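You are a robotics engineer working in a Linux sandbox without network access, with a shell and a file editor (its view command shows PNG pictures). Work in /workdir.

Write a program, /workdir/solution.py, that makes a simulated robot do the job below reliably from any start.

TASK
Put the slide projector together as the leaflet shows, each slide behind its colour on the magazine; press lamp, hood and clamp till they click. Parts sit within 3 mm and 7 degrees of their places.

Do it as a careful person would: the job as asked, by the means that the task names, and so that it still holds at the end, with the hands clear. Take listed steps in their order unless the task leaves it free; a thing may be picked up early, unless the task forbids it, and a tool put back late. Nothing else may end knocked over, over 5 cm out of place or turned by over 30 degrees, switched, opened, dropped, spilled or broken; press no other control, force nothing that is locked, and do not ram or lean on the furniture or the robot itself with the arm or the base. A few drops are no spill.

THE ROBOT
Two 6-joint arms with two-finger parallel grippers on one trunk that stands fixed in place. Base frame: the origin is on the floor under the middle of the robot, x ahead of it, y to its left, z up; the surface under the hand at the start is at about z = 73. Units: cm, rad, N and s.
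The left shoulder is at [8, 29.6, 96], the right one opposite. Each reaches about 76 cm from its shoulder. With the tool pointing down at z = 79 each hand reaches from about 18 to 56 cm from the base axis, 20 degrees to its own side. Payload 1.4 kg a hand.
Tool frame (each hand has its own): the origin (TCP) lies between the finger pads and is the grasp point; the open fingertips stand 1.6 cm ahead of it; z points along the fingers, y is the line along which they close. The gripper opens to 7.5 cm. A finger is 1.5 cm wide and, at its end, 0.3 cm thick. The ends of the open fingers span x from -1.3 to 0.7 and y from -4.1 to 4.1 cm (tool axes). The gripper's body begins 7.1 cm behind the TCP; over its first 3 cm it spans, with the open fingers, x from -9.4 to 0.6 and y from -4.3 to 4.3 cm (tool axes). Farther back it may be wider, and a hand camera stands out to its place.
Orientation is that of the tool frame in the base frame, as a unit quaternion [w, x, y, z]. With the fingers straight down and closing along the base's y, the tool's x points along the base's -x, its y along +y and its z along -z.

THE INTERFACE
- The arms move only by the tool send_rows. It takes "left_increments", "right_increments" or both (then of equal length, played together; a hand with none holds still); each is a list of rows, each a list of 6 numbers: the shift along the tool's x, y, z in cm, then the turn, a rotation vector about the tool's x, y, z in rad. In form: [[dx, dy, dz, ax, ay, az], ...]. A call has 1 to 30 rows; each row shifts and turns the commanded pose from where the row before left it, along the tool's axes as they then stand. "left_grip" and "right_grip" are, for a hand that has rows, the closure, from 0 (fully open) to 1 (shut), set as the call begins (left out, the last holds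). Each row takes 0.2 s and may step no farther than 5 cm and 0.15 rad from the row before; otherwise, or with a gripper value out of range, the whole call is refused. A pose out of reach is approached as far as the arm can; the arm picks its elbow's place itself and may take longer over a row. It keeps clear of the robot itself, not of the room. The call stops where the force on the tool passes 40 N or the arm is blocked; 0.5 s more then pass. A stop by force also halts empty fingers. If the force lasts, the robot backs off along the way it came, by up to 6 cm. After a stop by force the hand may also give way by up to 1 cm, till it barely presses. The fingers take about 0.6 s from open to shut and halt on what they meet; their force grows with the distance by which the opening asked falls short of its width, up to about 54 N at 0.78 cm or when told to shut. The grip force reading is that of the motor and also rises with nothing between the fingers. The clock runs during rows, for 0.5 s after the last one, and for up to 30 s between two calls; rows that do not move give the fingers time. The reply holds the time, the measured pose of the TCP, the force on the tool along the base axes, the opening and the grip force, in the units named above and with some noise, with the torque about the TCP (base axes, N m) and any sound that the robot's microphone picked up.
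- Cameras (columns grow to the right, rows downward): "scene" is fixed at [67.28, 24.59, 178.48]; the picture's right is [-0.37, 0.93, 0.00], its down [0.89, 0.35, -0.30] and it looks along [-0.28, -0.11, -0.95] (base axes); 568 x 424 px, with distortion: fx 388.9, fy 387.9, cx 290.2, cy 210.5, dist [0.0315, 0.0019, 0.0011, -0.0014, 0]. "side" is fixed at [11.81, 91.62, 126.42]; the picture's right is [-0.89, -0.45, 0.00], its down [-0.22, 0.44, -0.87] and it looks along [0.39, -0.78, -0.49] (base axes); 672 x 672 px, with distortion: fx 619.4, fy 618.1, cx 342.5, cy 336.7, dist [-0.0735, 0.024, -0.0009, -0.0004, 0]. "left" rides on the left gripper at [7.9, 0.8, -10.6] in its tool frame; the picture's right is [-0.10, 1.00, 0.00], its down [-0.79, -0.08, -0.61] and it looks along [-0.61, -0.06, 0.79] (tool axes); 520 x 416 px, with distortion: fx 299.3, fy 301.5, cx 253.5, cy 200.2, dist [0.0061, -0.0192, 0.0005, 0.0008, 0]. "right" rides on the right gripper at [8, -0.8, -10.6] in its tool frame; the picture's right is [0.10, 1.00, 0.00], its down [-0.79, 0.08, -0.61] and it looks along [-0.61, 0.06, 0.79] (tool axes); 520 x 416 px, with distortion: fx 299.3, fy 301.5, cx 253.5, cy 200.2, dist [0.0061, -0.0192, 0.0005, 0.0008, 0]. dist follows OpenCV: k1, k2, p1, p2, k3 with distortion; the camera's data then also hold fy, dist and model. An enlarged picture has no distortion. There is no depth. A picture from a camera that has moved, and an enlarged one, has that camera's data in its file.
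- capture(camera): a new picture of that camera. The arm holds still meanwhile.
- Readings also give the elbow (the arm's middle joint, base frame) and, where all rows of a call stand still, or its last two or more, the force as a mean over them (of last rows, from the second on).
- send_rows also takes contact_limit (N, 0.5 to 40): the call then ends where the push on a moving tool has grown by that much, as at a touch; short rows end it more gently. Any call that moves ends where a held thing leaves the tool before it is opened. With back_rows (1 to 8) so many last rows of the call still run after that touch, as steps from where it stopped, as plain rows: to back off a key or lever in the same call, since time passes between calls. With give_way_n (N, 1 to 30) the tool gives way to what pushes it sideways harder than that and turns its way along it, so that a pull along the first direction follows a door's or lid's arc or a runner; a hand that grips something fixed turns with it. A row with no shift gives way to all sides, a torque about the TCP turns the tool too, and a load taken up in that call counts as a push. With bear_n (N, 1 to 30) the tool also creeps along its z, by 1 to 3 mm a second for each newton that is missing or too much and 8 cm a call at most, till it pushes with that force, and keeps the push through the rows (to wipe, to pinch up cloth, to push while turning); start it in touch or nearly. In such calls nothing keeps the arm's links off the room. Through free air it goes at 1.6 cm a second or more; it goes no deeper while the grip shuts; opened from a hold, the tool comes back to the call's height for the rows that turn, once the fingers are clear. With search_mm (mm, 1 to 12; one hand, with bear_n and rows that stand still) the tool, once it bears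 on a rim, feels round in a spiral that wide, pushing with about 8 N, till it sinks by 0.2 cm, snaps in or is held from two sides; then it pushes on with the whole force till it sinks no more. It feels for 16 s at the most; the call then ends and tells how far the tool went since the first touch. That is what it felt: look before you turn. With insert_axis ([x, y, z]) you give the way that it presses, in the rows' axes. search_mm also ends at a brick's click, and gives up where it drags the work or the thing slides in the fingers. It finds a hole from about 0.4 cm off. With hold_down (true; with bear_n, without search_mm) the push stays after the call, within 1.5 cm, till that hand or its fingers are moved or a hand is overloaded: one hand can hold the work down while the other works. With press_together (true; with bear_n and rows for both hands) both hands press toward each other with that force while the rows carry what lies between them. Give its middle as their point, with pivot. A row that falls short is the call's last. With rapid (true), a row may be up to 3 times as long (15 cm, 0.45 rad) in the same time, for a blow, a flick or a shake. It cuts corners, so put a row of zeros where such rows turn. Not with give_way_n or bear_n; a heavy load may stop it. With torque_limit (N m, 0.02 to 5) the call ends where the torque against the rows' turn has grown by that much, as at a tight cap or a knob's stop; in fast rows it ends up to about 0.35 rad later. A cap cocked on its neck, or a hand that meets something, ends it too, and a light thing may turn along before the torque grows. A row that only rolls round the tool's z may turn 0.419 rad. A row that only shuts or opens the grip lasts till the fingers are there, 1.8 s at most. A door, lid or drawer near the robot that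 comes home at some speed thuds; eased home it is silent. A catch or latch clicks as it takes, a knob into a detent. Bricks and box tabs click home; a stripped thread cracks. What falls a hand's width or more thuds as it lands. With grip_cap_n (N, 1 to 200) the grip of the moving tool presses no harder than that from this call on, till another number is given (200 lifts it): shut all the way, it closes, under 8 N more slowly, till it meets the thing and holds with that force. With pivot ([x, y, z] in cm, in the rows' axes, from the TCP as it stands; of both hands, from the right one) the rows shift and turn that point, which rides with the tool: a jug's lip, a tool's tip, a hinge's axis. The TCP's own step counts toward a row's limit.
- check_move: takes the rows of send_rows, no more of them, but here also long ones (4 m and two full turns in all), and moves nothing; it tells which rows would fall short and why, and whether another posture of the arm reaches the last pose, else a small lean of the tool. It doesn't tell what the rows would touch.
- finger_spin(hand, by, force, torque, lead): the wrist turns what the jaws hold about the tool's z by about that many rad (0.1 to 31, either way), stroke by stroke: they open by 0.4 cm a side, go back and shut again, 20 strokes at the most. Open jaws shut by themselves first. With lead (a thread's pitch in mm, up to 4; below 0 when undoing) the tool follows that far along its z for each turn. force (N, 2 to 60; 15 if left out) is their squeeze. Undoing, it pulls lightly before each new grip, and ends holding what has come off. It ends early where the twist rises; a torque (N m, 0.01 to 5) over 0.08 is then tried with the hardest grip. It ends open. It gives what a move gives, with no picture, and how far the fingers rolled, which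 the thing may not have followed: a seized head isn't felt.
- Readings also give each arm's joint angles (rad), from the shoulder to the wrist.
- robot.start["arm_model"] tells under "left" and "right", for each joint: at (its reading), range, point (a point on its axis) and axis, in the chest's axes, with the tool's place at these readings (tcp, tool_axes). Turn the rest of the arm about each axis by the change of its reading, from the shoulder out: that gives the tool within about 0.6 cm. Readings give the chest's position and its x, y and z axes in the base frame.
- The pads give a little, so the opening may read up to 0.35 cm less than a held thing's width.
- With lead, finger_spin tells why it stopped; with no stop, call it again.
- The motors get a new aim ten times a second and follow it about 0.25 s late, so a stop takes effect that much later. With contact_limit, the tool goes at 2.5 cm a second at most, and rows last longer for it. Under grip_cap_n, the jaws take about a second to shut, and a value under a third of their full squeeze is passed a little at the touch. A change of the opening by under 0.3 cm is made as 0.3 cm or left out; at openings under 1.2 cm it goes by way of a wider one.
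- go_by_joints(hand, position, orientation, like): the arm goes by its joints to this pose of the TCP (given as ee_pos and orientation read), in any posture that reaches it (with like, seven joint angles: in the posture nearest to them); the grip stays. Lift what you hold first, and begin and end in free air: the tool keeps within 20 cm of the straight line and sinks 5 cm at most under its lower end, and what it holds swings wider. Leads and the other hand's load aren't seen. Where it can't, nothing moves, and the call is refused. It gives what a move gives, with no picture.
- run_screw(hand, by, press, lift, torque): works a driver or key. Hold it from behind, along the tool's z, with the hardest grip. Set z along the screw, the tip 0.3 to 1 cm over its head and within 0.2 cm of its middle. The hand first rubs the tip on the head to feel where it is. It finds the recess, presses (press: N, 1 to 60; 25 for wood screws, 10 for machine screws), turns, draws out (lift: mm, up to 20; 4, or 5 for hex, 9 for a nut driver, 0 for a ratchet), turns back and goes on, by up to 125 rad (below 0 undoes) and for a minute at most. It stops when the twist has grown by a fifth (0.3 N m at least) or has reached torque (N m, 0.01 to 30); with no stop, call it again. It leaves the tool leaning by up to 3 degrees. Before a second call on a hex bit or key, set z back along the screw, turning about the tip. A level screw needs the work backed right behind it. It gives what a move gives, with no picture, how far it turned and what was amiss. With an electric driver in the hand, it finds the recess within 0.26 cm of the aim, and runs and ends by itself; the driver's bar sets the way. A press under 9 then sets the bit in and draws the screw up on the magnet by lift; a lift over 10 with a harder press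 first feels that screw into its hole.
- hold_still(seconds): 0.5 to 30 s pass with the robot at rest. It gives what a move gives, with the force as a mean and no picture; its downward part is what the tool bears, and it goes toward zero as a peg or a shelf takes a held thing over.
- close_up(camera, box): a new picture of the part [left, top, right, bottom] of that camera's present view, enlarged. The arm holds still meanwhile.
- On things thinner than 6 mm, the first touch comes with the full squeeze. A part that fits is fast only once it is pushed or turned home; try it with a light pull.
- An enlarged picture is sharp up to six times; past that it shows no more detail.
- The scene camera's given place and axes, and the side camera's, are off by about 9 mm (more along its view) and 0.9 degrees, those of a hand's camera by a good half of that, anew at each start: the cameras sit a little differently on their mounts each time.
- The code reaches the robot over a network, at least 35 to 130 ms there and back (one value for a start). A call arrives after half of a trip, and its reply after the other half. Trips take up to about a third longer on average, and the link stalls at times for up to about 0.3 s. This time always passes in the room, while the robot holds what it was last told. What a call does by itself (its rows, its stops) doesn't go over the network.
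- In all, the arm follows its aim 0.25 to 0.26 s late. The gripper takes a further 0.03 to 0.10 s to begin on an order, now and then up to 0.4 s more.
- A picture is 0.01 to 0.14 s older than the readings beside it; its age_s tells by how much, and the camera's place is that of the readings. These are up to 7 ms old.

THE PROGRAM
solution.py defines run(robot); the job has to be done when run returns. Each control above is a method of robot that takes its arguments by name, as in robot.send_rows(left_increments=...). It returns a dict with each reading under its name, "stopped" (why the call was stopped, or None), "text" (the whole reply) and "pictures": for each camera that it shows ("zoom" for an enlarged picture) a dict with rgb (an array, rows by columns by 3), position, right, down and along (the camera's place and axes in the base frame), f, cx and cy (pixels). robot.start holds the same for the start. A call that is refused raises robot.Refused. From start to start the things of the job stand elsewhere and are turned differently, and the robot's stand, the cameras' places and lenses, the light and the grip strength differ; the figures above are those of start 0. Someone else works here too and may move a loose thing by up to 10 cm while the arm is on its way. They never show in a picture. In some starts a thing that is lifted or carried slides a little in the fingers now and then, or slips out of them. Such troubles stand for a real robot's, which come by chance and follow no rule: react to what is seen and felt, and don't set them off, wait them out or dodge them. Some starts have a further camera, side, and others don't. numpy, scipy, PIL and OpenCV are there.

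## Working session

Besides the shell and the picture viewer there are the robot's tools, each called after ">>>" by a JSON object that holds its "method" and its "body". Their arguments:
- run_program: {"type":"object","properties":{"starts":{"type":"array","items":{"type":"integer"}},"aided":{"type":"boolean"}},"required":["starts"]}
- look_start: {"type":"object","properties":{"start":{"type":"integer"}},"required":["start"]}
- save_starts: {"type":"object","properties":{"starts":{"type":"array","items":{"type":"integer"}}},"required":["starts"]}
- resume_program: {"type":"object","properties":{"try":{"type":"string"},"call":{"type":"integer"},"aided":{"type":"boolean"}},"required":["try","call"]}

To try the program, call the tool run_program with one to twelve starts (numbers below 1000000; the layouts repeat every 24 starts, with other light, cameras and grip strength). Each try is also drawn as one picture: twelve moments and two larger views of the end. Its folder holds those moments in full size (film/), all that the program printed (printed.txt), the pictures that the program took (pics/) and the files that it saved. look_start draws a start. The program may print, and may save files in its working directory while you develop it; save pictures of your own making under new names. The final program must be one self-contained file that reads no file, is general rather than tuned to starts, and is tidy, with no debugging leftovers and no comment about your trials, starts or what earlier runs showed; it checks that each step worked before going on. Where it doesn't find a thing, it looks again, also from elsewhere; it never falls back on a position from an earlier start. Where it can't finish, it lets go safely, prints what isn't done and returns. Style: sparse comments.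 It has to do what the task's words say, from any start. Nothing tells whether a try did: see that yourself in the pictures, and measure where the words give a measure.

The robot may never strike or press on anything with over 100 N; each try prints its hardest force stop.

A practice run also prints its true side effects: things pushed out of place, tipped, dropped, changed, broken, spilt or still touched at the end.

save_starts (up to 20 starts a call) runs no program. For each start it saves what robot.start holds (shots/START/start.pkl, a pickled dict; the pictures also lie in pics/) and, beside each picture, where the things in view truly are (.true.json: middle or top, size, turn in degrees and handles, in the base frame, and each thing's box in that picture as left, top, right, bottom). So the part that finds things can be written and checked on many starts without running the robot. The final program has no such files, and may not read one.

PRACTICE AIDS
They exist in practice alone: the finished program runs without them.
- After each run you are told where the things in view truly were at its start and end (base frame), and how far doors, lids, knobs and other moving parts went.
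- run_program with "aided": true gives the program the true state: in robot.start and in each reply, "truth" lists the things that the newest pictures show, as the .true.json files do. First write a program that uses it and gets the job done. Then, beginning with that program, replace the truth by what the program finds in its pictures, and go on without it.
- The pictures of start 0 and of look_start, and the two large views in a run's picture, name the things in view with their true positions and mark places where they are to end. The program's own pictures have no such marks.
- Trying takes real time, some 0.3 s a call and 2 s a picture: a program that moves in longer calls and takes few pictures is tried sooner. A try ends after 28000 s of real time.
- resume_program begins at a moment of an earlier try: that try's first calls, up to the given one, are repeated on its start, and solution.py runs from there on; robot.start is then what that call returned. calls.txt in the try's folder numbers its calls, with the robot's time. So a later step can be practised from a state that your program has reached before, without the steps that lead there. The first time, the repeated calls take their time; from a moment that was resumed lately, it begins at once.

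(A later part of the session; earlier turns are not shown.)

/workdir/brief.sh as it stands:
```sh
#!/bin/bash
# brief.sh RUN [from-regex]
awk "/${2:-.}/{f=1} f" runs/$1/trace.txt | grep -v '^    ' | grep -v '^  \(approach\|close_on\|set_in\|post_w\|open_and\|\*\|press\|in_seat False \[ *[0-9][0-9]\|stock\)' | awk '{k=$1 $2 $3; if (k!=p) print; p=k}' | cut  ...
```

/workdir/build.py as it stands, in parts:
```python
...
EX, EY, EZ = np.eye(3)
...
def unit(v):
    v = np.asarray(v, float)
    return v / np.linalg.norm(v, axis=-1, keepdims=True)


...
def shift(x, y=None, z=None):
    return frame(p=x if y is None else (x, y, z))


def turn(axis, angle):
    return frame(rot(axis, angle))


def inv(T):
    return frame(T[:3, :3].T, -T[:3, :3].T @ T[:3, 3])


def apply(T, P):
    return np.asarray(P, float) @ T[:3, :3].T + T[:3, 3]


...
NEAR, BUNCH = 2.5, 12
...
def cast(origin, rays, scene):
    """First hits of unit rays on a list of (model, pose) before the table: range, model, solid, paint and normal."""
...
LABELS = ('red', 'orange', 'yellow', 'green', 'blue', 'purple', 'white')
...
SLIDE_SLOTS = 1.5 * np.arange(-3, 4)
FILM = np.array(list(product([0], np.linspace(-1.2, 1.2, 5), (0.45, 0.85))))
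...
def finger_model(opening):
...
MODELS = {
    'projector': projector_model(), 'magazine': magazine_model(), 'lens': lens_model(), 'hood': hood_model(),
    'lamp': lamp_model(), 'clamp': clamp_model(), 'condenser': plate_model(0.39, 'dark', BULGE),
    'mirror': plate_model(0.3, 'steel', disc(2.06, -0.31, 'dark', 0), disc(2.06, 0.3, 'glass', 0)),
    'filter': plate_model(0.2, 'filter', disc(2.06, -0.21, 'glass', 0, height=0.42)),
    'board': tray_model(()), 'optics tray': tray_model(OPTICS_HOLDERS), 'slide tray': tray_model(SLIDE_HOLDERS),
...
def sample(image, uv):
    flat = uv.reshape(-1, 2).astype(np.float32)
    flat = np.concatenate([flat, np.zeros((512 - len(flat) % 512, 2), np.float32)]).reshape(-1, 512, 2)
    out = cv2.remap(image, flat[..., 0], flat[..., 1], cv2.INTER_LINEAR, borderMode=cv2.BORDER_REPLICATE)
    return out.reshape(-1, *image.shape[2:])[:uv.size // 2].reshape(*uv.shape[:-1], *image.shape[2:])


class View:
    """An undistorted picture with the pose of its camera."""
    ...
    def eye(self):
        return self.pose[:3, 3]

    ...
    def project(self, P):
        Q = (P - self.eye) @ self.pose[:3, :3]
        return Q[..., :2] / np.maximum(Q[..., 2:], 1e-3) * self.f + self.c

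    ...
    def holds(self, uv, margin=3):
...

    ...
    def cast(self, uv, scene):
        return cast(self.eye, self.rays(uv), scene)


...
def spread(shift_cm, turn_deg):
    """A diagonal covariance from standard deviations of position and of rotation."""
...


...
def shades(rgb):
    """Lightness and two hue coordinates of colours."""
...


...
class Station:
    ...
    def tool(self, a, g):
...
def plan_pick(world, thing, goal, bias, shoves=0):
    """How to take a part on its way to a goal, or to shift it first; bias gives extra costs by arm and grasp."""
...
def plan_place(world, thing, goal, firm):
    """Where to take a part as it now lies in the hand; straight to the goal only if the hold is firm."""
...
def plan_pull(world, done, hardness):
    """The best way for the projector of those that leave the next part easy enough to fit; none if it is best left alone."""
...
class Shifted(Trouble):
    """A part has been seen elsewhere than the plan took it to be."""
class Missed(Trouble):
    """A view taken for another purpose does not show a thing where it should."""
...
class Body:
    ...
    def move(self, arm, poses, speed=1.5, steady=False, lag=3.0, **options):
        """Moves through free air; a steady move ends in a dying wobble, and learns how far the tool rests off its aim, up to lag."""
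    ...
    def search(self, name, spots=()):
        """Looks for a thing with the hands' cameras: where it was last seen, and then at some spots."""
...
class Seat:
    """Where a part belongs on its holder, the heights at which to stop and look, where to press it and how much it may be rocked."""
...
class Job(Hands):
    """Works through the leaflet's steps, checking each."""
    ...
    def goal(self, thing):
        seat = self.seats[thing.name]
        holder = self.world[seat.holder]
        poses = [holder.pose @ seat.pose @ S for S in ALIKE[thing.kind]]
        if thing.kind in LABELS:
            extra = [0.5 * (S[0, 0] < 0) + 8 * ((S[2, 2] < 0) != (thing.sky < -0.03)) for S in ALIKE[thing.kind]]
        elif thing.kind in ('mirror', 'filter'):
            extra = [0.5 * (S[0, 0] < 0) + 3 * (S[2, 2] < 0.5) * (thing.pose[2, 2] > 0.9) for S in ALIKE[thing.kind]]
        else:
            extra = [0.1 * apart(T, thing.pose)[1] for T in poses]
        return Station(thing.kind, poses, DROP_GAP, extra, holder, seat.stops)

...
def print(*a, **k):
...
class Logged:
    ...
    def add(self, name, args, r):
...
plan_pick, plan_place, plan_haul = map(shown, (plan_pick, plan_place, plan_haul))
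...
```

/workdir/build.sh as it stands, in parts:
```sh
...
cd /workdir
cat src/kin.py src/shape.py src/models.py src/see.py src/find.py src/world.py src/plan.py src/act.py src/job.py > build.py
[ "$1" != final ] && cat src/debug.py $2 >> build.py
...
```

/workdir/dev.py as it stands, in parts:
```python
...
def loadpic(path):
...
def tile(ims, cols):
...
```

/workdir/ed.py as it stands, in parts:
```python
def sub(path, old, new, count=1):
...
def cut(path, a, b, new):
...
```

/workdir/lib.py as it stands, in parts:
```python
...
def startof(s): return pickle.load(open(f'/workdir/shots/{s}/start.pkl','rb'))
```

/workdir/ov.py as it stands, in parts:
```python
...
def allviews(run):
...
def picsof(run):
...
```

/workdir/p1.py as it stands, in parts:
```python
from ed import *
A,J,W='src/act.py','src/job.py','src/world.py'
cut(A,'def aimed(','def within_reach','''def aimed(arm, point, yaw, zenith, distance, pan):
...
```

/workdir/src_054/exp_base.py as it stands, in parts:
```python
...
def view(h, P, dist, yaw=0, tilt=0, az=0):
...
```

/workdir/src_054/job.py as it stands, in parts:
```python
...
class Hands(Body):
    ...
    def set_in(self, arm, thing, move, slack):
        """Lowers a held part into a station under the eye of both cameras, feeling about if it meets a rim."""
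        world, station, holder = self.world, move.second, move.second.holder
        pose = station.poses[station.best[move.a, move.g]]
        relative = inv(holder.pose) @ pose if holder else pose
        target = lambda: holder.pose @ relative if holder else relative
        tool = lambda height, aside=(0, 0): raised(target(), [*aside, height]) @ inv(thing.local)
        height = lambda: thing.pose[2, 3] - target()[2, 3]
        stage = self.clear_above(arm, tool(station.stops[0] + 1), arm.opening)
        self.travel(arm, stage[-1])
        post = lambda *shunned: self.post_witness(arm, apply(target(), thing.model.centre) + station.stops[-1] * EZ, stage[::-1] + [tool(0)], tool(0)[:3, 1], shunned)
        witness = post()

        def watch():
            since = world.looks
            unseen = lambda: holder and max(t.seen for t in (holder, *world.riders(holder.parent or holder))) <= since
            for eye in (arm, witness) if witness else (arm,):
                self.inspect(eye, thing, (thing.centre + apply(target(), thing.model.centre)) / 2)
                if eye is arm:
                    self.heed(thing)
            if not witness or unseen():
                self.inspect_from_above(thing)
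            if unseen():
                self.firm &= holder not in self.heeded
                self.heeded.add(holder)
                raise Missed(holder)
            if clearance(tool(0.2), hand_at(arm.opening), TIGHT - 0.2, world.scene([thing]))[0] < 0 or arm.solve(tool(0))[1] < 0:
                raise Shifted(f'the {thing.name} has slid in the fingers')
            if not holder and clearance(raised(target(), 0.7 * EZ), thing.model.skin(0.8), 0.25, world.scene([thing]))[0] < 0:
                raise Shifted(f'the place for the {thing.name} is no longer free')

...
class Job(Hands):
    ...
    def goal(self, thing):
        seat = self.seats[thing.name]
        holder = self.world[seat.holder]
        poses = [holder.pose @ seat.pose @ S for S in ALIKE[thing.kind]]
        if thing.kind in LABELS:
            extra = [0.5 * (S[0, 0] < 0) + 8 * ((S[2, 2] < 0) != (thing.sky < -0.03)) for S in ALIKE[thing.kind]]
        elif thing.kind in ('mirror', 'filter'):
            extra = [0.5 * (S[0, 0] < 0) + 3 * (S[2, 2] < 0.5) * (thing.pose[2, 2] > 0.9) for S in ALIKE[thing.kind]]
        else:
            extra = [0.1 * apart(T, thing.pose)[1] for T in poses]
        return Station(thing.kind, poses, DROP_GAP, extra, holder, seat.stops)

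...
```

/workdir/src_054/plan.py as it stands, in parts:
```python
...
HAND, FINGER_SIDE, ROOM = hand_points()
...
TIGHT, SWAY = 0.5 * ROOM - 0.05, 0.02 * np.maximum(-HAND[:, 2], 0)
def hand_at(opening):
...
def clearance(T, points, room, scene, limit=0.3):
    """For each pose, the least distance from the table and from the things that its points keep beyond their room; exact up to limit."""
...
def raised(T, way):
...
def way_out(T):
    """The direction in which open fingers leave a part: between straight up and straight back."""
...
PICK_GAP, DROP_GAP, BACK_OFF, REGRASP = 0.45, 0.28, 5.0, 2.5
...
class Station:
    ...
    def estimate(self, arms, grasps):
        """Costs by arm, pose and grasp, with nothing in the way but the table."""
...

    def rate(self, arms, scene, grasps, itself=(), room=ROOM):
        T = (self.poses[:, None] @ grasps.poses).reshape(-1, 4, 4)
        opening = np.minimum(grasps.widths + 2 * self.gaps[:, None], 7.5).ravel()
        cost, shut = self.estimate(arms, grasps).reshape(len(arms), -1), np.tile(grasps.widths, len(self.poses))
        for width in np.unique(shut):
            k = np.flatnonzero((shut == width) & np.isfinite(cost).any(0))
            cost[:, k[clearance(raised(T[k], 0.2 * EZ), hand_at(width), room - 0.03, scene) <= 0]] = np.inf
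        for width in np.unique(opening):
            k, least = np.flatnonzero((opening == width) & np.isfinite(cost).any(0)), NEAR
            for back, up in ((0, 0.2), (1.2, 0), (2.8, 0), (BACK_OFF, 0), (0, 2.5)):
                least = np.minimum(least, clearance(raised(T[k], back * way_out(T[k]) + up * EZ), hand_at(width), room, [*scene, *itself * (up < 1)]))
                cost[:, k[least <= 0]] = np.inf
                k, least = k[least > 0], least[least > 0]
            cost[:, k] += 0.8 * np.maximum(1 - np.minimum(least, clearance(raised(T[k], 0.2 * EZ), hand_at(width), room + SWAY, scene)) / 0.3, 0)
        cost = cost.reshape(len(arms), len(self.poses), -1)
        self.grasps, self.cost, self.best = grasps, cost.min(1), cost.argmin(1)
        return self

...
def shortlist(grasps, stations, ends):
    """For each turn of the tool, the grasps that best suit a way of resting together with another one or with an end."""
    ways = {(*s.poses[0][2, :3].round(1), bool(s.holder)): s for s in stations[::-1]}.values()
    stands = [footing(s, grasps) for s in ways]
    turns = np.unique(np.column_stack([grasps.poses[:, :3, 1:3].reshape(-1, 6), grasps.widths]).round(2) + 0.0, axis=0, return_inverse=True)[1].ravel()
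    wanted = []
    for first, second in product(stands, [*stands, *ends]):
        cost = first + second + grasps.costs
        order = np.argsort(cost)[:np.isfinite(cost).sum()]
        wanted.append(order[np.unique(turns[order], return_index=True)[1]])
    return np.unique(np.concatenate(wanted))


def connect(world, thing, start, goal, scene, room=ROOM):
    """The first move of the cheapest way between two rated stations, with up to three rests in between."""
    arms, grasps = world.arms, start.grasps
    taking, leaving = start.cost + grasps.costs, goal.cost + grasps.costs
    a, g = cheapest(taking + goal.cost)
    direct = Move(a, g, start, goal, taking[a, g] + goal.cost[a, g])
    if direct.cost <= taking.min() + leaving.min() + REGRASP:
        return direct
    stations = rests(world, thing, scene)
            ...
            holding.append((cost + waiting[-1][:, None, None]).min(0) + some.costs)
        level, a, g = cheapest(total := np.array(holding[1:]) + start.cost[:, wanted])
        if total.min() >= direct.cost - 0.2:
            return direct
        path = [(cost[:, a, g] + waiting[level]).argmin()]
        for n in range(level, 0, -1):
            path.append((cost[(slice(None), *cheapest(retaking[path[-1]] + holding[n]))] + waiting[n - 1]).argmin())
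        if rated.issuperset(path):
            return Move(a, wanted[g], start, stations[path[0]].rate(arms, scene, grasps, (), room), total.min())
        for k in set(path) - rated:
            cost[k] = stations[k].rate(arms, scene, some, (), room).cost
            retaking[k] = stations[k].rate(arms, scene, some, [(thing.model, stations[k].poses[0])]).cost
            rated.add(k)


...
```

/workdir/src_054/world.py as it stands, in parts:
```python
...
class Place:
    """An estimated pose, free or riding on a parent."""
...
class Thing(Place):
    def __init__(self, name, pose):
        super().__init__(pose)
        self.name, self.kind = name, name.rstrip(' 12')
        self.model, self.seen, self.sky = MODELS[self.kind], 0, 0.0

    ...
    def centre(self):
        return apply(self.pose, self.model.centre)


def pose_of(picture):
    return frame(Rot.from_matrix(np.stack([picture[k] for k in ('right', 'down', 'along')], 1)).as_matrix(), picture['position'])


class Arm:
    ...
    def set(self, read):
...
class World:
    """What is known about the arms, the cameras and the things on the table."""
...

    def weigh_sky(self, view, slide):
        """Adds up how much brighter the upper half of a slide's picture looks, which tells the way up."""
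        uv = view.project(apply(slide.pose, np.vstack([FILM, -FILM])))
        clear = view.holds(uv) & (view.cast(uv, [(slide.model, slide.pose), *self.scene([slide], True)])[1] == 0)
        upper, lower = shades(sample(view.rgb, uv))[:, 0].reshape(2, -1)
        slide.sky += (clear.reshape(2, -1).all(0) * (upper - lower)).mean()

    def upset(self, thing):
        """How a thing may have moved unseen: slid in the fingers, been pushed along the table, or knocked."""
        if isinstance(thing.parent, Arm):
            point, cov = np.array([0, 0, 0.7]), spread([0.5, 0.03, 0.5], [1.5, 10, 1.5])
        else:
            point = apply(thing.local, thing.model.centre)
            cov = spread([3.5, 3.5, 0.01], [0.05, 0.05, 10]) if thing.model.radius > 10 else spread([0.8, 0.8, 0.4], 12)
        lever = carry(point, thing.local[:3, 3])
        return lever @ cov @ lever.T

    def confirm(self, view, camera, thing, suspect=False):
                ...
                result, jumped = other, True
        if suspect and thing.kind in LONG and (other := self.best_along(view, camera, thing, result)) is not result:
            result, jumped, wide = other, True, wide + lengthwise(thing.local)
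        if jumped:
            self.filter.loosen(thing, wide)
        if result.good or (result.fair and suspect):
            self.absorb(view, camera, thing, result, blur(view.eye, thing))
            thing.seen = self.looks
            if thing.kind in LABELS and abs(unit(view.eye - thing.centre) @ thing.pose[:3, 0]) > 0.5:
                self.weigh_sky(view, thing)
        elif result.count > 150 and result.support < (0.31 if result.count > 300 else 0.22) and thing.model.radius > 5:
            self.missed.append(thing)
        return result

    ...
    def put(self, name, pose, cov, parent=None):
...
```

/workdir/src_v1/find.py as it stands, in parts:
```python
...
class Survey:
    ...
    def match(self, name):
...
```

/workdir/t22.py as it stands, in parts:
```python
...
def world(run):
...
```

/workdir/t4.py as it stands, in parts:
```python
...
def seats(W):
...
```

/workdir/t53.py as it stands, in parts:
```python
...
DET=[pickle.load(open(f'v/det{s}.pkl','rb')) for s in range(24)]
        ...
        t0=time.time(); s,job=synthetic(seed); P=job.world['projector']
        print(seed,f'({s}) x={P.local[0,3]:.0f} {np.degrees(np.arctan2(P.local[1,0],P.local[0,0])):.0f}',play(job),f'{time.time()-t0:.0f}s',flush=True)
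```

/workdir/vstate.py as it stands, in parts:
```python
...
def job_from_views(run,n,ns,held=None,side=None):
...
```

```bash
cd /workdir; ./brief.sh 054_start13 '== red' | awk '/== white/{exit} {print}' | grep -v witness | cut -c1-150 | head -32; for s in 7 22; do echo START $s; ./brief.sh 054_start$s '== red' | grep -v "witness\|in_seat\|plan_pick" | cut -c1-130 | head -48; done
```

```text
 == red (call 925, t=1922.6)
  plan_pick R g=1173 w=5.00 cost=2.27 skew=0 tilts 15>15  0.3s
 drop red [ 54. -29.  80.] [-0.   0.2  1. ] 936
 dropped
found red[ 57.7 -25.3  73.9] missing []
  plan_pick R g=2022 w=5.00 cost=17.04 skew=0 tilts 21>23 via [41.   14.   73.16] up [-1.  0.  0.] 4.9s
  plan_pick R g=3822 w=5.00 cost=16.66 skew=0 tilts 23>23 via [41.   14.   73.16] up [-1.  0.  0.] 5.5s
  sky red -0.92
  plan_place R g=0 w=4.90 cost=7.89 skew=0 tilts 0>23 via [ 55.   -28.    73.96] up [-1.  0.  0.] 1.1s
  plan_pick R g=3822 w=5.00 cost=16.71 skew=0 tilts 23>23 via [41.   14.   73.16] up [-1.  0.  0.] 5.7s
  sky red -2.67
  plan_place R g=0 w=4.90 cost=7.87 skew=0 tilts 0>23 via [ 55.   -28.    73.96] up [-1.  0.  0.] 1.1s
  plan_pick R g=3822 w=5.00 cost=16.71 skew=0 tilts 23>23 via [41.   14.   73.16] up [-1.  0.  0.] 5.3s
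  sky red -4.48
  plan_place R g=0 w=4.90 cost=7.87 skew=0 tilts 0>22 via [ 55.   -28.    73.96] up [-1.  0.  0.] 1.1s
  plan_pick R g=3822 w=5.00 cost=16.42 skew=0 tilts 23>23 via [41.   14.   73.16] up [-1.  0.  0.] 5.8s
  sky red -6.28
  plan_place R g=0 w=4.90 cost=7.88 skew=0 tilts 0>23 via [ 55.   -28.    73.96] up [-1.  0.  0.] 1.1s
 == magazine (call 1035, t=2194.0)
  in_seat True [0.03 0.03 0.15] [ 1.02 -4.78  3.03]
 == red (call 1040, t=2207.0)
  plan_pick R g=3822 w=5.00 cost=16.71 skew=0 tilts 23>23 via [41.   14.   73.16] up [-1.  0.  0.] 5.9s
  sky red -8.22
  plan_place R g=0 w=4.90 cost=7.87 skew=0 tilts 0>23 via [ 55.   -28.    73.96] up [-1.  0.  0.] 1.1s
  plan_pick R g=3822 w=5.00 cost=16.71 skew=0 tilts 23>23 via [41.   14.   73.16] up [-1.  0.  0.] 6.0s
  sky red -10.05
  plan_place R g=0 w=4.90 cost=7.87 skew=0 tilts 0>22 via [ 55.   -28.    73.96] up [-1.  0.  0.] 1.1s
found missing []
  plan_pick R g=1915 w=5.00 cost=16.68 skew=0 tilts 21>23 via [41.   14.   73.16] up [-1.  0.  0.] 5.8s
  sky red -12.17
  plan_place R g=0 w=4.90 cost=7.86 skew=0 tilts 0>22 via [ 55.   -28.    73.96] up [-1.  0.  0.] 1.5s
  plan_pick R g=3822 w=5.00 cost=16.40 skew=0 tilts 23>23 via [41.   14.   73.16] up [-1.  0.  0.] 6.3s
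START 7
 == red (call 434, t=950.2)
 drop red [ 53. -28.  79.] [0.  0.2 1. ] 444
 dropped
found red[ 59.5 -25.9  74. ] missing []
the red has moved
  sky red 1.53
  plan_place R g=0 w=4.90 cost=7.90 skew=0 tilts 0>15 via [ 57.   -32.    73.96] up [-1.  0.  0.] 2.3s
  sky red 4.66
  plan_place R g=0 w=4.90 cost=6.96 skew=0 tilts 0>7 via [ 57.   -32.    73.96] up [-1.  0.  0.] 2.2s
  sky red 7.33
  plan_place R g=0 w=4.90 cost=6.86 skew=0 tilts 0>15 via [ 57.   -32.    73.96] up [-1.  0.  0.] 1.4s
 == magazine (call 527, t=1214.3)
 == red (call 532, t=1227.7)
  sky red 9.72
  plan_place R g=0 w=4.90 cost=6.89 skew=0 tilts 0>15 via [ 57.   -32.    73.96] up [-1.  0.  0.] 1.4s
  sky red 12.57
  plan_place R g=0 w=4.90 cost=6.91 skew=0 tilts 0>15 via [ 51.   -32.    73.96] up [-1.  0.  0.] 1.5s
found missing []
  sky red 15.28
  plan_place R g=0 w=4.90 cost=4.92 skew=0 tilts 0>37 via [ 42.49 -15.09  76.28] up [-0.  0.  1.] 1.0s
  sky red 15.28
  plan_place R g=0 w=0.25 cost=0.05 skew=0 tilts 0>22  0.2s
 == magazine (call 663, t=1534.0)
 == white (call 665, t=1534.0)
 drop white [ 56. -20.  80.] [0.2 0.2 1. ] 676
 dropped
found white[ 59.1 -19.1  75.7] missing []
the fingers did not close on the white
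found slide tray[ 51.8 -23.8  74.6] orange[ 41.2 -18.1  76.3] yellow[ 41.2 -21.1  76.3] blue[ 41.4 -27.1  76.3] purple[ 41.4 -30. 
the fingers did not close on the white
found missing []
  plan stroke R [-9.4  -3.42  0.  ] F=5.5 tilt 25 cost=0.85 12.2s
shove white F=5.5 [ 63.9 -18.   75.6] to [ 55.1 -21.8  75.6] by 21
found white[ 62.7 -18.2  75.7] missing []
the white has moved
found missing []
 == magazine (call 766, t=1848.8)
 == white (call 770, t=1854.4)
the fingers did not close on the white
found missing []
the fingers did not close on the white
found white[ 67.5 -17.9  73.8] missing []
found missing []
  sky white 0.0
  plan_place R g=0 w=4.90 cost=12.29 skew=0 tilts 0>29 via [ 41.23 -14.94  76.27] up [ 0. -0. -1.] 1.4s
  sky white 0.0
  plan_place R g=0 w=0.25 cost=8.05 skew=0 tilts 0>22  0.8s
 == magazine (call 892, t=2149.9)
START 22
 == red (call 589, t=1262.8)
 drop red [ 58. -26.  79.] [-0.1 -0.1  1. ] 599
 dropped
found red[ 56.5 -29.2  74.1] missing []
  sky red -0.81
  plan_place R g=0 w=4.89 cost=7.80 skew=0 tilts 0>15 via [ 59.   -28.    73.96] up [-1.  0.  0.] 1.1s
  sky red -2.91
  plan_place R g=0 w=4.89 cost=1.26 skew=0 tilts 0>60  0.2s
 == white (call 666, t=1425.6)
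the white slipped out of the fingers
found white[ 56.6 -34.   73.9] missing []
 drop white [ 58. -31.  80.] [-1.   0.1 -0.1] 698
 dropped
found white[ 58.1 -30.7  73.8] missing []
  plan stroke R [-3.76  1.37  0.  ] F=5.5 tilt 10 cost=3.32 11.1s
  sky white -0.64
  plan_place R g=0 w=4.89 cost=1.58 skew=0 tilts 0>68  0.2s
 == blue (call 741, t=1587.5)
 drop blue [ 62. -25.  80.] [-0.1  0.3  1. ] 751
 dropped
found blue[ 62.5 -28.6  74. ] missing []
the blue slipped out of the fingers
found blue[ 62.3 -28.6  74. ] missing []
  sky blue 1.43
  plan_place R g=0 w=4.89 cost=7.57 skew=0 tilts 0>30 via [ 61.   -34.    73.96] up [-1.  0.  0.] 1.0s
the blue slipped out of the fingers
found blue[ 61.  -33.8  74. ] missing []
  sky blue -1.45
  plan_place R g=0 w=4.91 cost=1.28 skew=0 tilts 0>61  0.2s
 == magazine (call 844, t=1796.8)
 == yellow (call 846, t=1796.8)
  sky yellow 0.0
  plan_place R g=0 w=0.26 cost=0.01 skew=0 tilts 0>7  0.2s
 == purple (call 874, t=1852.1)
 drop purple [ 63. -23.  80.] [-0.1  0.3  1. ] 884
 dropped
found purple[ 68.3 -25.9  75.9] missing []
  sky purple 0.0
  plan_place R g=0 w=0.26 cost=0.04 skew=0 tilts 0>7  0.2s
 == orange (call 923, t=1944.5)
  sky orange 0.0
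  plan_place R g=0 w=0.23 cost=0.00 skew=0 tilts 0>0  0.2s
 == hood (call 951, t=1995.5)
 == lens (call 953, t=1995.5)
 == clamp (call 955, t=1995.5)
 == magazine (call 957, t=1995.5)
 == green (call 959, t=1995.5)
 == red (call 963, t=2009.2)
```

```bash
cd /workdir; export OMP_NUM_THREADS=1 OPENBLAS_NUM_THREADS=1; cat > t77.py <<'E'
# t77.py RUN... : each dropped slide in its last good face view above the magazine, world-up at the top
from ov import *
rows=[]
for run in sys.argv[1:]:
    V=allviews(run); P=picsof(run); row=[]
    for c in ('red','white','blue','purple'):
        im=np.zeros((110,110,3),np.uint8)
        ns=[(abs(unit(v[0][:3,3]-T[:3,3])@T[:3,0]),n) for n,v in V.items() if n in P and c in v[1] for T in [v[1][c]] if T[2,3]>80.3 and np.linalg.norm((T-v[1]['magazine'])[:2,3])<6]
        if ns:
            n=max(ns)[1]; pose,things,arms=V[n]; view=View(loadpic(P[n]),pose); T=things[c]
            g=np.linspace(-2.8,2.8,110); Y,Z=np.meshgrid(g,-g*np.sign(T[2,2]))
            im=sample(view.rgb,view.project(apply(T,np.stack([0*Y,Y,Z],-1)))).astype(np.uint8)
        im=np.ascontiguousarray(im); cv2.putText(im,run.split('start')[1],(2,105),0,0.4,(255,255,0)); rows.append(im[...,::-1])
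cv2.imwrite('v/a.png',tile(rows,8))
E
python t77.py runs/054_start*; for n in $(grep -n "slipped out" runs/054_start22/trace.txt | cut -d: -f1); do sed -n "$((n-5)),${n}p" runs/054_start22/trace.txt | sed 's/  */ /g' | cut -c1-150; echo; done
```

```text
 @670 r slide tra 0.59/445/c0 d=0.08,0.1; *white 0.72/98/c0 d=0.01,0.1
 #671 t=1439.7 r n=20 [46.91, -37.26, 78.71] F[0.9, 0.5, -0.2] op=1.17/0.0 
 #672 t=1441.4 r n=2 [46.91, -37.27, 78.71] F[0.1, 0.4, 0.5] op=0.26/29.2 
 #673 t=1442.5 r n=3 [46.68, -37.23, 80.49] F[-1.4, 0.7, -0.6] op=0.26/29.4 
 #675 t=1444.9 r n=8 [46.63, -37.25, 89.09] F[2.0, -0.5, 0.2] op=0.0/42.8 stopped in row 8 (right hand): the held thing left the tool; the commanded p
the white slipped out of the fingers

 #771 t=1645.8 r n=21 [64.01, -28.05, 76.27] F[2.5, -0.1, -0.5] op=5.88/0.2 
 #772 t=1649.3 r n=14 [63.88, -27.99, 76.08] F[-0.6, -0.3, -0.2] op=5.88/0.0 
 #773 t=1651.1 r n=6 [63.96, -28.03, 75.97] F[-3.6, 1.2, 0.4] op=5.85/0.2 
 #774 t=1652.5 r n=2 [63.93, -28.12, 75.96] F[-2.1, 0.6, 0.8] op=4.89/27.8 
 #775 t=1655.5 r n=4 [63.88, -28.05, 77.84] F[0.6, 0.0, -0.8] op=0.44/0.0 stopped in row 4 (right hand): the held thing left the tool; the commanded p
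the blue slipped out of the fingers

 #799 t=1704.0 l n=28 [46.76, -5.77, 92.79] F[-0.3, 1.2, 0.5] op=7.46/0.0 
 witness ok
 @800 r slide tra 0.74/263/c1 d=0.20,0.2; *blue 0.69/258/c0 d=0.02,0.1
 @801 l slide tra 0.83/140/c0 d=0.25,0.2; *blue 0.73/225/c1 d=0.03,0.3
 #802 t=1707.1 r n=7 [62.5, -35.44, 81.29] F[-3.9, 0.0, -0.5] op=0.13/0.1 stopped in row 5 (right hand): the held thing left the tool; the commanded p
the blue slipped out of the fingers
```

View /workdir/v/a.png

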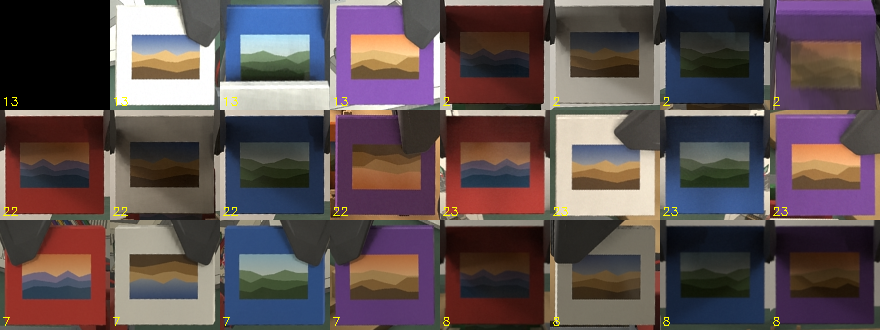

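```bash
cd /workdir; export OMP_NUM_THREADS=1 OPENBLAS_NUM_THREADS=1; awk '/found white\[ 67.5/{f=1} f&&/== magazine/{exit} f' runs/054_start7/trace.txt | grep -o "@[0-9]* [lrs]\|\*white[^;]*\|plan_p.*\|close_on\|set_in" | tr '\n' ' ' | cut -c1-1500; echo; echo; awk '/found purple\[ 68.3/{f=1} f&&/== orange/{exit} f' runs/054_start22/trace.txt | grep -o "@[0-9]* [lrs]\|\*purple[^;]*\|plan_p.*\|close_on\|set_in" | tr '\n' ' ' | cut -c1-900
```

```text
@817 l @819 l @821 l @833 r @835 r @837 r plan_pick R g=2001 w=5.00 cost=15.34 skew=0 tilts 44>30 via [ 41.26 -14.92  76.27] up [ 0. -0. -1.] 4.7s plan_pick R g=2001 w=5.00 cost=15.34 skew=0 tilts 44>30 via [ 41.26 -14.92  76.27] up [ 0. -0. -1.] 4.7s @840 r *white 0.80/210/c1 d=0.10,0.7 plan_pick R g=2001 w=5.00 cost=14.81 skew=0 tilts 44>30 via [ 41.23 -14.95  76.27] up [ 0. -0. -1.] 3.9s close_on @843 r *white 0.74/70/c0 d=0.38,0.4 @849 r *white 0.58/94/c2 d=0.08,1.4 plan_place R g=0 w=4.90 cost=12.29 skew=0 tilts 0>29 via [ 41.23 -14.94  76.27] up [ 0. -0. -1.] 1.4s set_in @852 r *white 0.62/129/c2 d=0.01,0.4 @853 l *white 0.66/99/c2 d=0.29,1.6 @856 r *white 0.71/100/c0 d=0.00,0.1 @857 l *white 0.72/84/c0 d=0.08,0.1 plan_pick R g=558 w=0.30 cost=8.43 skew=0 tilts 22>22  0.8s plan_pick R g=558 w=0.30 cost=8.43 skew=0 tilts 22>22  0.8s @867 r *white 0.73/105/c1 d=0.08,0.8 plan_pick R g=558 w=0.30 cost=7.93 skew=0 tilts 23>22  0.8s close_on @869 r *white 0.74/94/c0 d=0.04,0.1 @875 r *white 0.64/85/c0 d=0.00,0.1 plan_place R g=0 w=0.25 cost=8.05 skew=0 tilts 0>22  0.8s set_in @877 r *white 0.65/89/c1 d=0.01,0.1 @878 l *white 0.64/243/c4 d=0.13,0.4 @881 r *white 0.65/80/c0 d=0.01,0.1 @882 l *white 0.78/164/c1 d=0.02,0.1 @891 r *white 0.70/74/c0 d=0.02,0.6 @892 l *white 0.77/117/c1 d=0.04,0.1 


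plan_pick R g=698 w=0.30 cost=1.63 skew=0 tilts 61>7  0.2s plan_pick R g=698 w=0.30 cost=1.63 skew=0 tilts 61>7  0.2s @899 r *purple 0.65/232/c1 d=0.24,1.2 plan_pick R g=698 w=0.30 cost=1.15 skew=0 tilts 61>7  0.1s close_on @901 r *purple 0.70/113/c1 d=0.04,0.3 @906 r *purple 0.49/103/c0 d=0.00,0.1 plan_place R g=0 w=0.26 cost=0.04 skew=0 tilts 0>7  0.2s set_in @909 r *purple 0.51/122/c1 d=0.00,0.2 @910 l *purple 0.75/260/c4 d=0.10,0.8 @913 r *purple 0.53/108/c1 d=0.00,0.1 @914 l *purple 0.70/177/c1 d=0.02,0.1 @922 r *purple 0.63/100/c0 d=0.03,0.5 @923 l *purple 0.66/125/c0 d=0.01,0.4 
```

```bash
cd /workdir; export OMP_NUM_THREADS=1 OPENBLAS_NUM_THREADS=1; python - <<'E'
from ed import *
cut('src/plan.py','    def rate(self, arms, scene, grasps','        cost = cost.reshape(len(arms), len(self.poses), -1)\n        self.grasps','''    def rate(self, arms, scene, grasps, itself=(), first_room=ROOM):
        """Costs among the things; the first grasp, if it is the present hold, may be granted less room."""
        T = (self.poses[:, None] @ grasps.poses).reshape(-1, 4, 4)
        opening = np.minimum(grasps.widths + 2 * self.gaps[:, None], 7.5).ravel()
        cost, shut = self.estimate(arms, grasps).reshape(len(arms), -1), np.tile(grasps.widths, len(self.poses))
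        first = (np.arange(len(T)) % len(grasps.poses) == 0) & (first_room is not ROOM)
        groups = lambda widths: [(width, room, np.flatnonzero(which & (widths == width) & np.isfinite(cost).any(0)))
                                 for which, room in ((first, first_room), (~first, ROOM)) for width in np.unique(widths[which])]
        for width, room, k in groups(shut):
            cost[:, k[clearance(raised(T[k], 0.2 * EZ), hand_at(width), room - 0.03, scene) <= 0]] = np.inf
        for width, room, k in groups(opening):
            least = NEAR
            for back, up in ((0, 0.2), (1.2, 0), (2.8, 0), (BACK_OFF, 0), (0, 2.5)):
                least = np.minimum(least, clearance(raised(T[k], back * way_out(T[k]) + up * EZ), hand_at(width), room, [*scene, *itself * (up < 1)]))
                cost[:, k[least <= 0]] = np.inf
                k, least = k[least > 0], least[least > 0]
            cost[:, k] += 0.8 * np.maximum(1 - np.minimum(least, clearance(raised(T[k], 0.2 * EZ), hand_at(width), room + SWAY, scene)) / 0.3, 0)
''')
sub('src/plan.py',"    wanted = []\n","    wanted = [[0]]\n")
sub('src/plan.py',"def connect(world, thing, start, goal, scene, room=ROOM):","def connect(world, thing, start, goal, scene, first_room=ROOM):")
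sub('src/plan.py',"stations[path[0]].rate(arms, scene, grasps, (), room)","stations[path[0]].rate(arms, scene, grasps, (), first_room)")
sub('src/plan.py',"stations[k].rate(arms, scene, some, (), room).cost","stations[k].rate(arms, scene, some, (), first_room).cost")
sub('src/world.py',"""        return apply(self.pose, self.model.centre)
""","""        return apply(self.pose, self.model.centre)

    @property
    def inverted(self):
        return self.sky < -0.03
""")
sub('src/world.py',"@ thing.pose[:3, 0]) > 0.5:","@ thing.pose[:3, 0]) > 0.25:")
sub('src/job.py',"8 * ((S[2, 2] < 0) != (thing.sky < -0.03))","25 * ((S[2, 2] < 0) != thing.inverted)")
sub('src/job.py',"""        pose = station.poses[station.best[move.a, move.g]]
        relative""","""        pose, inverted = station.poses[station.best[move.a, move.g]], thing.inverted
        relative""")
sub('src/job.py',"""                raise Missed(holder)
""","""                raise Missed(holder)
            if thing.inverted != inverted:
                raise Shifted(f'the {thing.name} is the other way up')
""")
E
cat > t78.py <<'E'
# t78.py RUN... : evidence of weigh_sky in each fair focus view of a slide
from ov import *
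import re
out={}
for run in sys.argv[1:]:
    V=allviews(run); P=picsof(run)
    for line in open(run+'/trace.txt'):
        m=re.match(r'\s+@(\d+) .*\*(red|orange|yellow|green|blue|purple|white)(\S*) ([\d.]+)/(\d+)',line)
        if not m or '!' in m[3]: continue
        n,c=int(m[1]),m[2]
        if n not in V or n not in P: continue
        pose,things,arms=V[n]; t=Thing(c,things[c])
        if abs(unit(pose[:3,3]-t.centre)@t.pose[:3,0])<0.25: continue
        scene=[(MODELS[q.rstrip(' 12')],X) for q,X in things.items() if q!=c]+[(finger_model(round(o,2)),X) for X,o in arms]
        World.weigh_sky(type('W',(),{'scene':lambda *a:scene})(),View(loadpic(P[n]),pose),t)
        out.setdefault((run,c),[]).append(t.sky)
print('slides',len(out),'views',sum(map(len,out.values())),'least single',sorted(round(min(v),3) for v in out.values())[:8],'least running sum',sorted((round(np.cumsum(v).min(),3),k) for k,v in out.items())[:4])
E
python t78.py runs/053_start* runs/047_start* runs/050_start* | sed 's/np.float[0-9]*//g'; cat t53.py | sed -n '/def play/,/^if __name/p'
```

```text
slides 203 views 913 least single [(-0.48), (-0.434), (-0.293), (-0.25), (-0.233), (-0.225), (-0.212), (-0.204)] least running sum [((-0.039), ('runs/050_start187', 'red')), ((-0.017), ('runs/050_start191', 'purple')), ((-0.011), ('runs/050_start187', 'green')), ((0.0), ('runs/047_start1091', 'green'))]
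def play(job,upto=None):
    W=job.world; line=''
    for n in job.seats:
        t=W[n]; out=''; shoves=0
        if n==upto: return line
        for _ in range(9):
            plan=lambda: plan_pick(W,t,job.goal(t),0,shoves)
            step=plan_pull(W,job.done,lambda: plan().cost) if job.pulls<4 or np.isinf(plan().cost) else None
            if step is not None: job.pulls+=1; W['projector'].local=raised(W['projector'].local,step); out+=f'pull{step[:2].astype(int)},'
            goal=job.goal(t); m=plan_pick(W,t,goal,0,shoves)
            if isinstance(m,Stroke): out+=f'drag{m.force:.0f}N{np.linalg.norm(m.way[-1]):.0f},'; t.local=m.second.pose; shoves+=1; continue
            if not np.isfinite(m.cost): out+='NOWAY'+('s' if np.isinf(m.first.cost.min()) else '')+('g' if np.isinf(goal.cost.min()) else ''); break
            k=m.first.best[m.a,m.g]; out+=f"{'~' if m.first.skews[k] else ''}{m.cost:.0f},"
            if m.second is goal: break
            t=W.put(n,m.second.poses[m.second.best[m.a,m.g]],spread(.1,1),m.second.holder) or W[n]
        else: out+='LONG'
        if out.count(',')>2 or any(c.isalpha() or c=='~' for c in out): line+=f' {n[:4]}:{out}'
        W.put(n,W[job.seats[n].holder].pose@job.seats[n].pose,spread(.1,1),W[job.seats[n].holder]); job.done.add(n)
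    return line
if __name__=='__main__':
```

```bash
cd /workdir; export OMP_NUM_THREADS=1 OPENBLAS_NUM_THREADS=1; python - <<'E'
from ed import *
cut('src/world.py','    def weigh_sky(','    def upset(','''    def weigh_sky(self, view, slide):
        """Adds up how much brighter the upper half of a slide's picture looks, which tells the way up."""
        facing = unit(view.eye - slide.centre) @ slide.pose[:3, 0]
        uv = view.project(apply(slide.pose, np.vstack([FILM, -FILM]) + 0.16 * np.sign(facing) * EX))
        clear = view.holds(uv) & (view.cast(uv, [(slide.model, slide.pose), *self.scene([slide], True)])[1] == 0)
        upper, lower = shades(sample(view.rgb, uv))[:, 0].reshape(2, -1)
        slide.sky += np.clip(3 * abs(facing) - 0.6, 0, 1) * (clear.reshape(2, -1).all(0) * (upper - lower)).mean()

''')
sub('src/world.py',"if thing.kind in LABELS and abs(unit(view.eye - thing.centre) @ thing.pose[:3, 0]) > 0.25:","if thing.kind in LABELS:")
sub('t78.py',"<0.25: continue","<0.2: continue")
sub('t78.py',"append(t.sky)","append(t.sky)\n        if t.sky<-0.03: print(run,n,c,round(t.sky,2),t.centre[2].round(1),round(sum(out[run,c]),2))")
E
python t78.py runs/053_start* runs/047_start* runs/050_start* runs/049_start* | sed 's/np.float[0-9]*//g' | tail -30
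```

```text
runs/053_start208 598 white -0.05 78.9 0.49
runs/053_start215 616 red -0.04 78.9 1.4
runs/053_start220 640 purple -0.21 78.9 1.07
runs/053_start221 755 red -0.1 78.9 1.08
runs/047_start1061 696 white -0.1 78.9 0.48
runs/050_start197 723 red -0.09 78.9 1.15
runs/049_start180 419 white -0.08 87.3 1.16
runs/049_start180 553 red -0.14 78.9 1.69
runs/049_start184 624 white -0.05 78.8 0.63
runs/049_start193 601 white -0.11 78.9 0.67
slides 273 views 1276 least single [(-0.209), (-0.137), (-0.112), (-0.104), (-0.097), (-0.095), (-0.075), (-0.055)] least running sum [((0.0), ('runs/047_start1091', 'green')), ((0.0), ('runs/050_start203', 'green')), ((0.0), ('runs/053_start215', 'blue')), ((0.03), ('runs/050_start191', 'green'))]
```

```bash
cd /workdir; export OMP_NUM_THREADS=1 OPENBLAS_NUM_THREADS=1; python - <<'E'
from ed import *
sub('src/world.py',"MODELS[self.kind], 0, 0.0","MODELS[self.kind], 0, 0.2")
E
cat lib.py | head -20; sed -n '1,/def play/p' t53.py; cat > t79.py <<'E'
# t79.py seeds : offline job with plan_place and noise on the real layouts (layout = seed % 24)
from t53 import *
def jog(T,c,rng,a,b): return shift(c+[*rng.normal(0,a,2),0])@turn(EZ,np.radians(rng.normal(0,b)))@shift(-c)@T
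def setup(seed):
    s=seed%24; job=Job(type('R',(),{'start':startof(s)})); W=job.world; W.outline=DET[s][1]
    for n,T in DET[s][0].items(): W.put(n,T,spread(.1,1))
    for n in ('mirror','filter',*LABELS): W[n].parent=Place(np.eye(4))
    job.seats|={c:Seat('magazine',(SLIDE_SLOTS[k],0,2.875),(2.7,)) for k,c in enumerate('green red white blue yellow purple orange'.split())}
    return job
def play2(job,seed,log=lambda *a:0):
    W=job.world; line=''; rng=np.random.default_rng(seed)
    for n in job.seats:
        t=W[n]; out=''; shoves=0
        for _ in range(10):
            plan=lambda: plan_pick(W,t,job.goal(t),0,shoves)
            step=plan_pull(W,job.done,lambda: plan().cost) if job.pulls<4 or np.isinf(plan().cost) else None
            if step is not None:
                job.pulls+=1; p=W['projector']; T=raised(p.local,step*rng.uniform(0.8,1.02)); p.local=jog(T,T[:3,3],rng,0.3,3); out+=f'pull{step[:2].astype(int)},'*(job.pulls>1)
            goal=job.goal(t); m=plan_pick(W,t,goal,0,shoves)
            if isinstance(m,Stroke): out+=f'drag{m.force:.0f}N{np.linalg.norm(m.way[-1]):.0f},'; t.local=m.second.pose; shoves+=1; continue
            if not np.isfinite(m.cost): out+='NOWAY'+('s' if np.isinf(m.first.cost.min()) else '')+('g' if np.isinf(goal.cost.min()) else ''); break
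            arm=W.arms[m.a]; T=m.first.tool(m.a,m.g)[0]; arm.set(T); arm.opening=arm.width=m.first.grasps.widths[m.g]-0.06
            W.put(n,arm.pose@shift(rng.normal(0,.08),0,rng.normal(0,.08))@turn(EY,rng.normal(0,.02))@inv(m.first.grasps.poses[m.g]),spread(.1,1),arm)
            goal2=job.goal(t); m2=plan_place(W,t,goal2,True); log(n,m,m2,goal,goal2)
            out+=f"{'lr'[m.a]}{m.cost:.0f}{'!'*(m.second is goal and m2.second is not goal2)},"
            if not np.isfinite(m2.cost): out+='NOPLACE'; break
            if m2.second is goal2: break
            T=m2.second.poses[m2.second.best[m2.a,m2.g]]
            W.put(n,T if m2.second.holder else jog(T,apply(T,t.model.centre),rng,0.15,2),spread(.1,1),m2.second.holder)
        else: out+='LONG'
        if out.count(',')>2 or re.search('[A-Z!p]',out): line+=f' {n[:4]}:{out}'
        W.put(n,W[job.seats[n].holder].pose@job.seats[n].pose,spread(.1,1),W[job.seats[n].holder]); job.done.add(n)
    return line
if __name__=='__main__':
    for seed in map(int,sys.argv[1:]):
        t0=time.time(); print(seed,f'({seed%24})',play2(setup(seed),seed),f'{time.time()-t0:.0f}s',flush=True)
E
(python t79.py 13 37 61 85 109 > v/o1.txt 2>&1 &) ; timeout 560 python t79.py 7 31 6 14 11 20 23 4 3 1 18 21 > v/o2.txt 2>&1; sleep 5; cat v/o1.txt v/o2.txt | cut -c1-200
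```

```text
from dev import *
for _f in ('shape', 'models', 'see', 'find', 'world', 'plan', 'act', 'job'):
    exec(compile(open(f'/workdir/src/{_f}.py').read(), f'/workdir/src/{_f}.py', 'exec'))
def getview(path, T=None):
    p = loadpic(path); return View(p, camT(p) if T is None else T)
def draw(view, items, others=(), s=1.5, gamma=.7, flip=False, spacing=2.5, label=''):
    im = cv2.resize((255 * (view.rgb[:, :, ::-1] / 255.) ** gamma).astype(np.uint8), None, fx=s, fy=s, interpolation=cv2.INTER_CUBIC)
    for k, (m, T) in enumerate(items):
        e = Edges(view, m, T, list(others) + [x for j, x in enumerate(items) if j != k], spacing, 6000, 1.0)
        uv = ((e.place(view, T)[1] + .5) * s - .5).round().astype(int)
        im[uv[:, 1], uv[:, 0]] = np.where(e.weight[:, None] > .5, [(0, 0, 255), (255, 0, 255), (255, 255, 0)][k % 3], (0, 255, 255))
    if flip: im = im[::-1, ::-1].copy()
    cv2.putText(im, label, (3, 12), 0, .45, (0, 255, 255), 1)
    return im
def camcov(view, T, s=1., a=3.):
    tcp = view.eye + 13 * view.pose[:3, 2]; A = carry(tcp, T[:3, 3]); return A @ spread(s, a) @ A.T
def Y(d): return turn(EZ, np.radians(d))
def rundir(s): return f'/workdir/runs/{"009" if s < 12 else "010"}_start{s}'
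def mosaic(s):
    d = rundir(s) + '/pics/'
# offline planner on synthetic layouts (mixed from the 24): python t53.py seeds...   (B=22,5 limits the base layouts)
from lib import *
import time
DET=[pickle.load(open(f'v/det{s}.pkl','rb')) for s in range(24)]
corner=lambda s: np.array([*DET[s][1][:,:2].min(0),0])
BASES=eval('['+os.environ.get('B','*range(24)')+']')
def synthetic(seed):
    g=np.random.default_rng(seed); s=g.choice(BASES); job=Job(type('R',(),{'start':startof(s)})); W=job.world; W.outline=DET[s][1]
    loose=['projector','lamp','hood','lens','clamp','condenser 1','condenser 2']
    for n,T in DET[s][0].items():
        if n not in loose: W.put(n,T,spread(.1,1))
    for n in ('mirror','filter',*LABELS): W[n].parent=Place(np.eye(4))
    for n in loose:
        m=MODELS[n.rstrip(' 12')]
        for k in range(2000):
            s2=g.integers(24); T=raised(DET[s2][0][n],corner(s)-corner(s2)); c=apply(T,m.centre)
            yaw=g.uniform(-np.pi,np.pi) if n!='projector' or g.random()<.5 else g.normal()*.1
            c=c+[*g.uniform(-2.5,2.5,2)*(1 if n!='projector' else .5),0]
            R=rot(EZ,yaw)@T[:3,:3]
            if n!='projector':
                i=np.abs(R[2]).argmax(); R=Rot.align_vectors(EZ*np.sign(R[2,i]),R[:,i])[0].as_matrix()@R
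            T=resting(m,R,np.array([c[0],c[1],TOP]))
            lv=W.level(apply(T,m.points))
            if n=='projector' and lv.max()>TOP: continue
            T=raised(T,(lv.max()-TOP)*EZ)
            hull=lambda m,T: cv2.convexHull(np.float32(apply(T,m.points)[:,:2]))
            if any(cv2.intersectConvexConvex(hull(m,T),hull(t.model,t.pose))[0]>0 for t in W.things.values() if 'tray' not in t.name): continue
            if min(inside(W,P) for P in apply(T,m.corners))>-0.5 and clearance(raised(T,.9*EZ),m.skin(.8),.6,W.scene())[0]>0: break
        else: print('crowded',n)
        W.put(n,T,spread(.1,1))
    job.seats|={c:Seat('magazine',(SLIDE_SLOTS[k],0,2.875),(2.7,)) for k,c in enumerate(LABELS) if k in(0,6)}
    return s,job
def play(job,upto=None):
13 (13)  clam:r14,l7,r4,l0, 82s
37 (13)  lens:r2!,r2, clam:r14,l7,l4,r0, 84s
61 (13)  clam:r14,l7,r4,l1, 76s
85 (13)  clam:r14,l8,r4,l1, 74s
7 (7)  clam:r11,r5,r2, 34s
31 (7)  clam:r11,r5,r2, 31s
6 (6)  clam:r10,l4,r1, 48s
14 (14)  clam:r11,r6,r1, 29s
11 (11)  lamp:l5,pull[-2 -2],l1, 22s
20 (20)  26s
23 (23)  mirr:pull[-4 -8],l1, clam:r16,l4,l0, 42s
4 (4)  clam:r11,r8,r1, 27s
3 (3)  clam:r9,r4,r1, 30s
1 (1)  clam:r8,r4,r1, 26s
18 (18)  clam:r8,r4,r0, 39s
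21 (21)  clam:r10,r7,r4,r1, 41s
```

```bash
cd /workdir; export OMP_NUM_THREADS=1 OPENBLAS_NUM_THREADS=1; cat > t80.py <<'E'
from lib import *
from vstate import *
run='054_start13'; L=open(f'runs/{run}/trace.txt').read().split('\n')
for name,k in (('clamp',4),('red',3)):
    i=[j for j,l in enumerate(L) if l.startswith(f'  sky {name}')][k]
    n=next(int(re.match(r'\s+@(\d+)',l)[1]) for l in L[i:] if re.match(r'\s+@',l))
    job=job_from_views(run,n,globals(),name,1); t=job.world[name]; t.sky=-1; job.seats['red']=Seat('magazine',(-3,0,2.875),(2.7,))
    m=plan_place(job.world,t,job.goal(t),True); print(name,n,m.cost,apply(m.second.poses[0],t.model.centre).round())
E
python t80.py; (python t79.py $(seq 120 143) > v/o1.txt 2>&1 &) ; (python t79.py $(seq 144 167) > v/o2.txt 2>&1 &); sleep 550
```

```text
clamp 438 4.106425382661305 [ 39. -14.  75.]
red 1023 13.416857856393747 [41. 14. 73.]
```

```bash
cd /workdir; for i in $(seq 56); do pgrep -f t79.py >/dev/null || break; sleep 10; done; cat v/o1.txt v/o2.txt | grep ":" | cut -c1-160
```

```text
120 (0)  blue:r1!,l0, 30s
121 (1)  clam:r8,r4,r1, 29s
123 (3)  clam:r9,r4,r1, 33s
124 (4)  clam:r12,r10,r5,r1, 47s
126 (6)  clam:r10,r5,r1, 56s
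127 (7)  clam:r11,r5,r2, 25s
133 (13)  clam:r14,l8,l5,l1, 92s
134 (14)  clam:r11,r6,r1, 29s
138 (18)  clam:r8,r4,r0, 33s
141 (21)  clam:r10,r7,r4,r1, 42s
142 (22)  lens:drag4N8,r4, 25s
143 (23)  clam:r11,l4,l1, 39s
145 (1)  clam:r8,r4,r1, 27s
147 (3)  clam:r9,r4,r1, 33s
148 (4)  clam:r11,r8,r1, 30s
149 (5)  hood:l14,l5,l0, 26s
150 (6)  lamp:l5,pull[-2  0],l1, clam:r10,r5,r1, 52s
151 (7)  clam:r11,l4,l0, 24s
157 (13)  lens:r2!,r2, clam:r14,l7,l4,l0, 83s
158 (14)  clam:r10,r6,r1, 28s
162 (18)  clam:r8,r4,r0, 36s
165 (21)  clam:r10,r7,r4,r1, 40s
166 (22)  lamp:l6,pull[-1  0],l1, lens:drag4N9,r2, 28s
167 (23)  clam:r11,l4,l1, 40s
```

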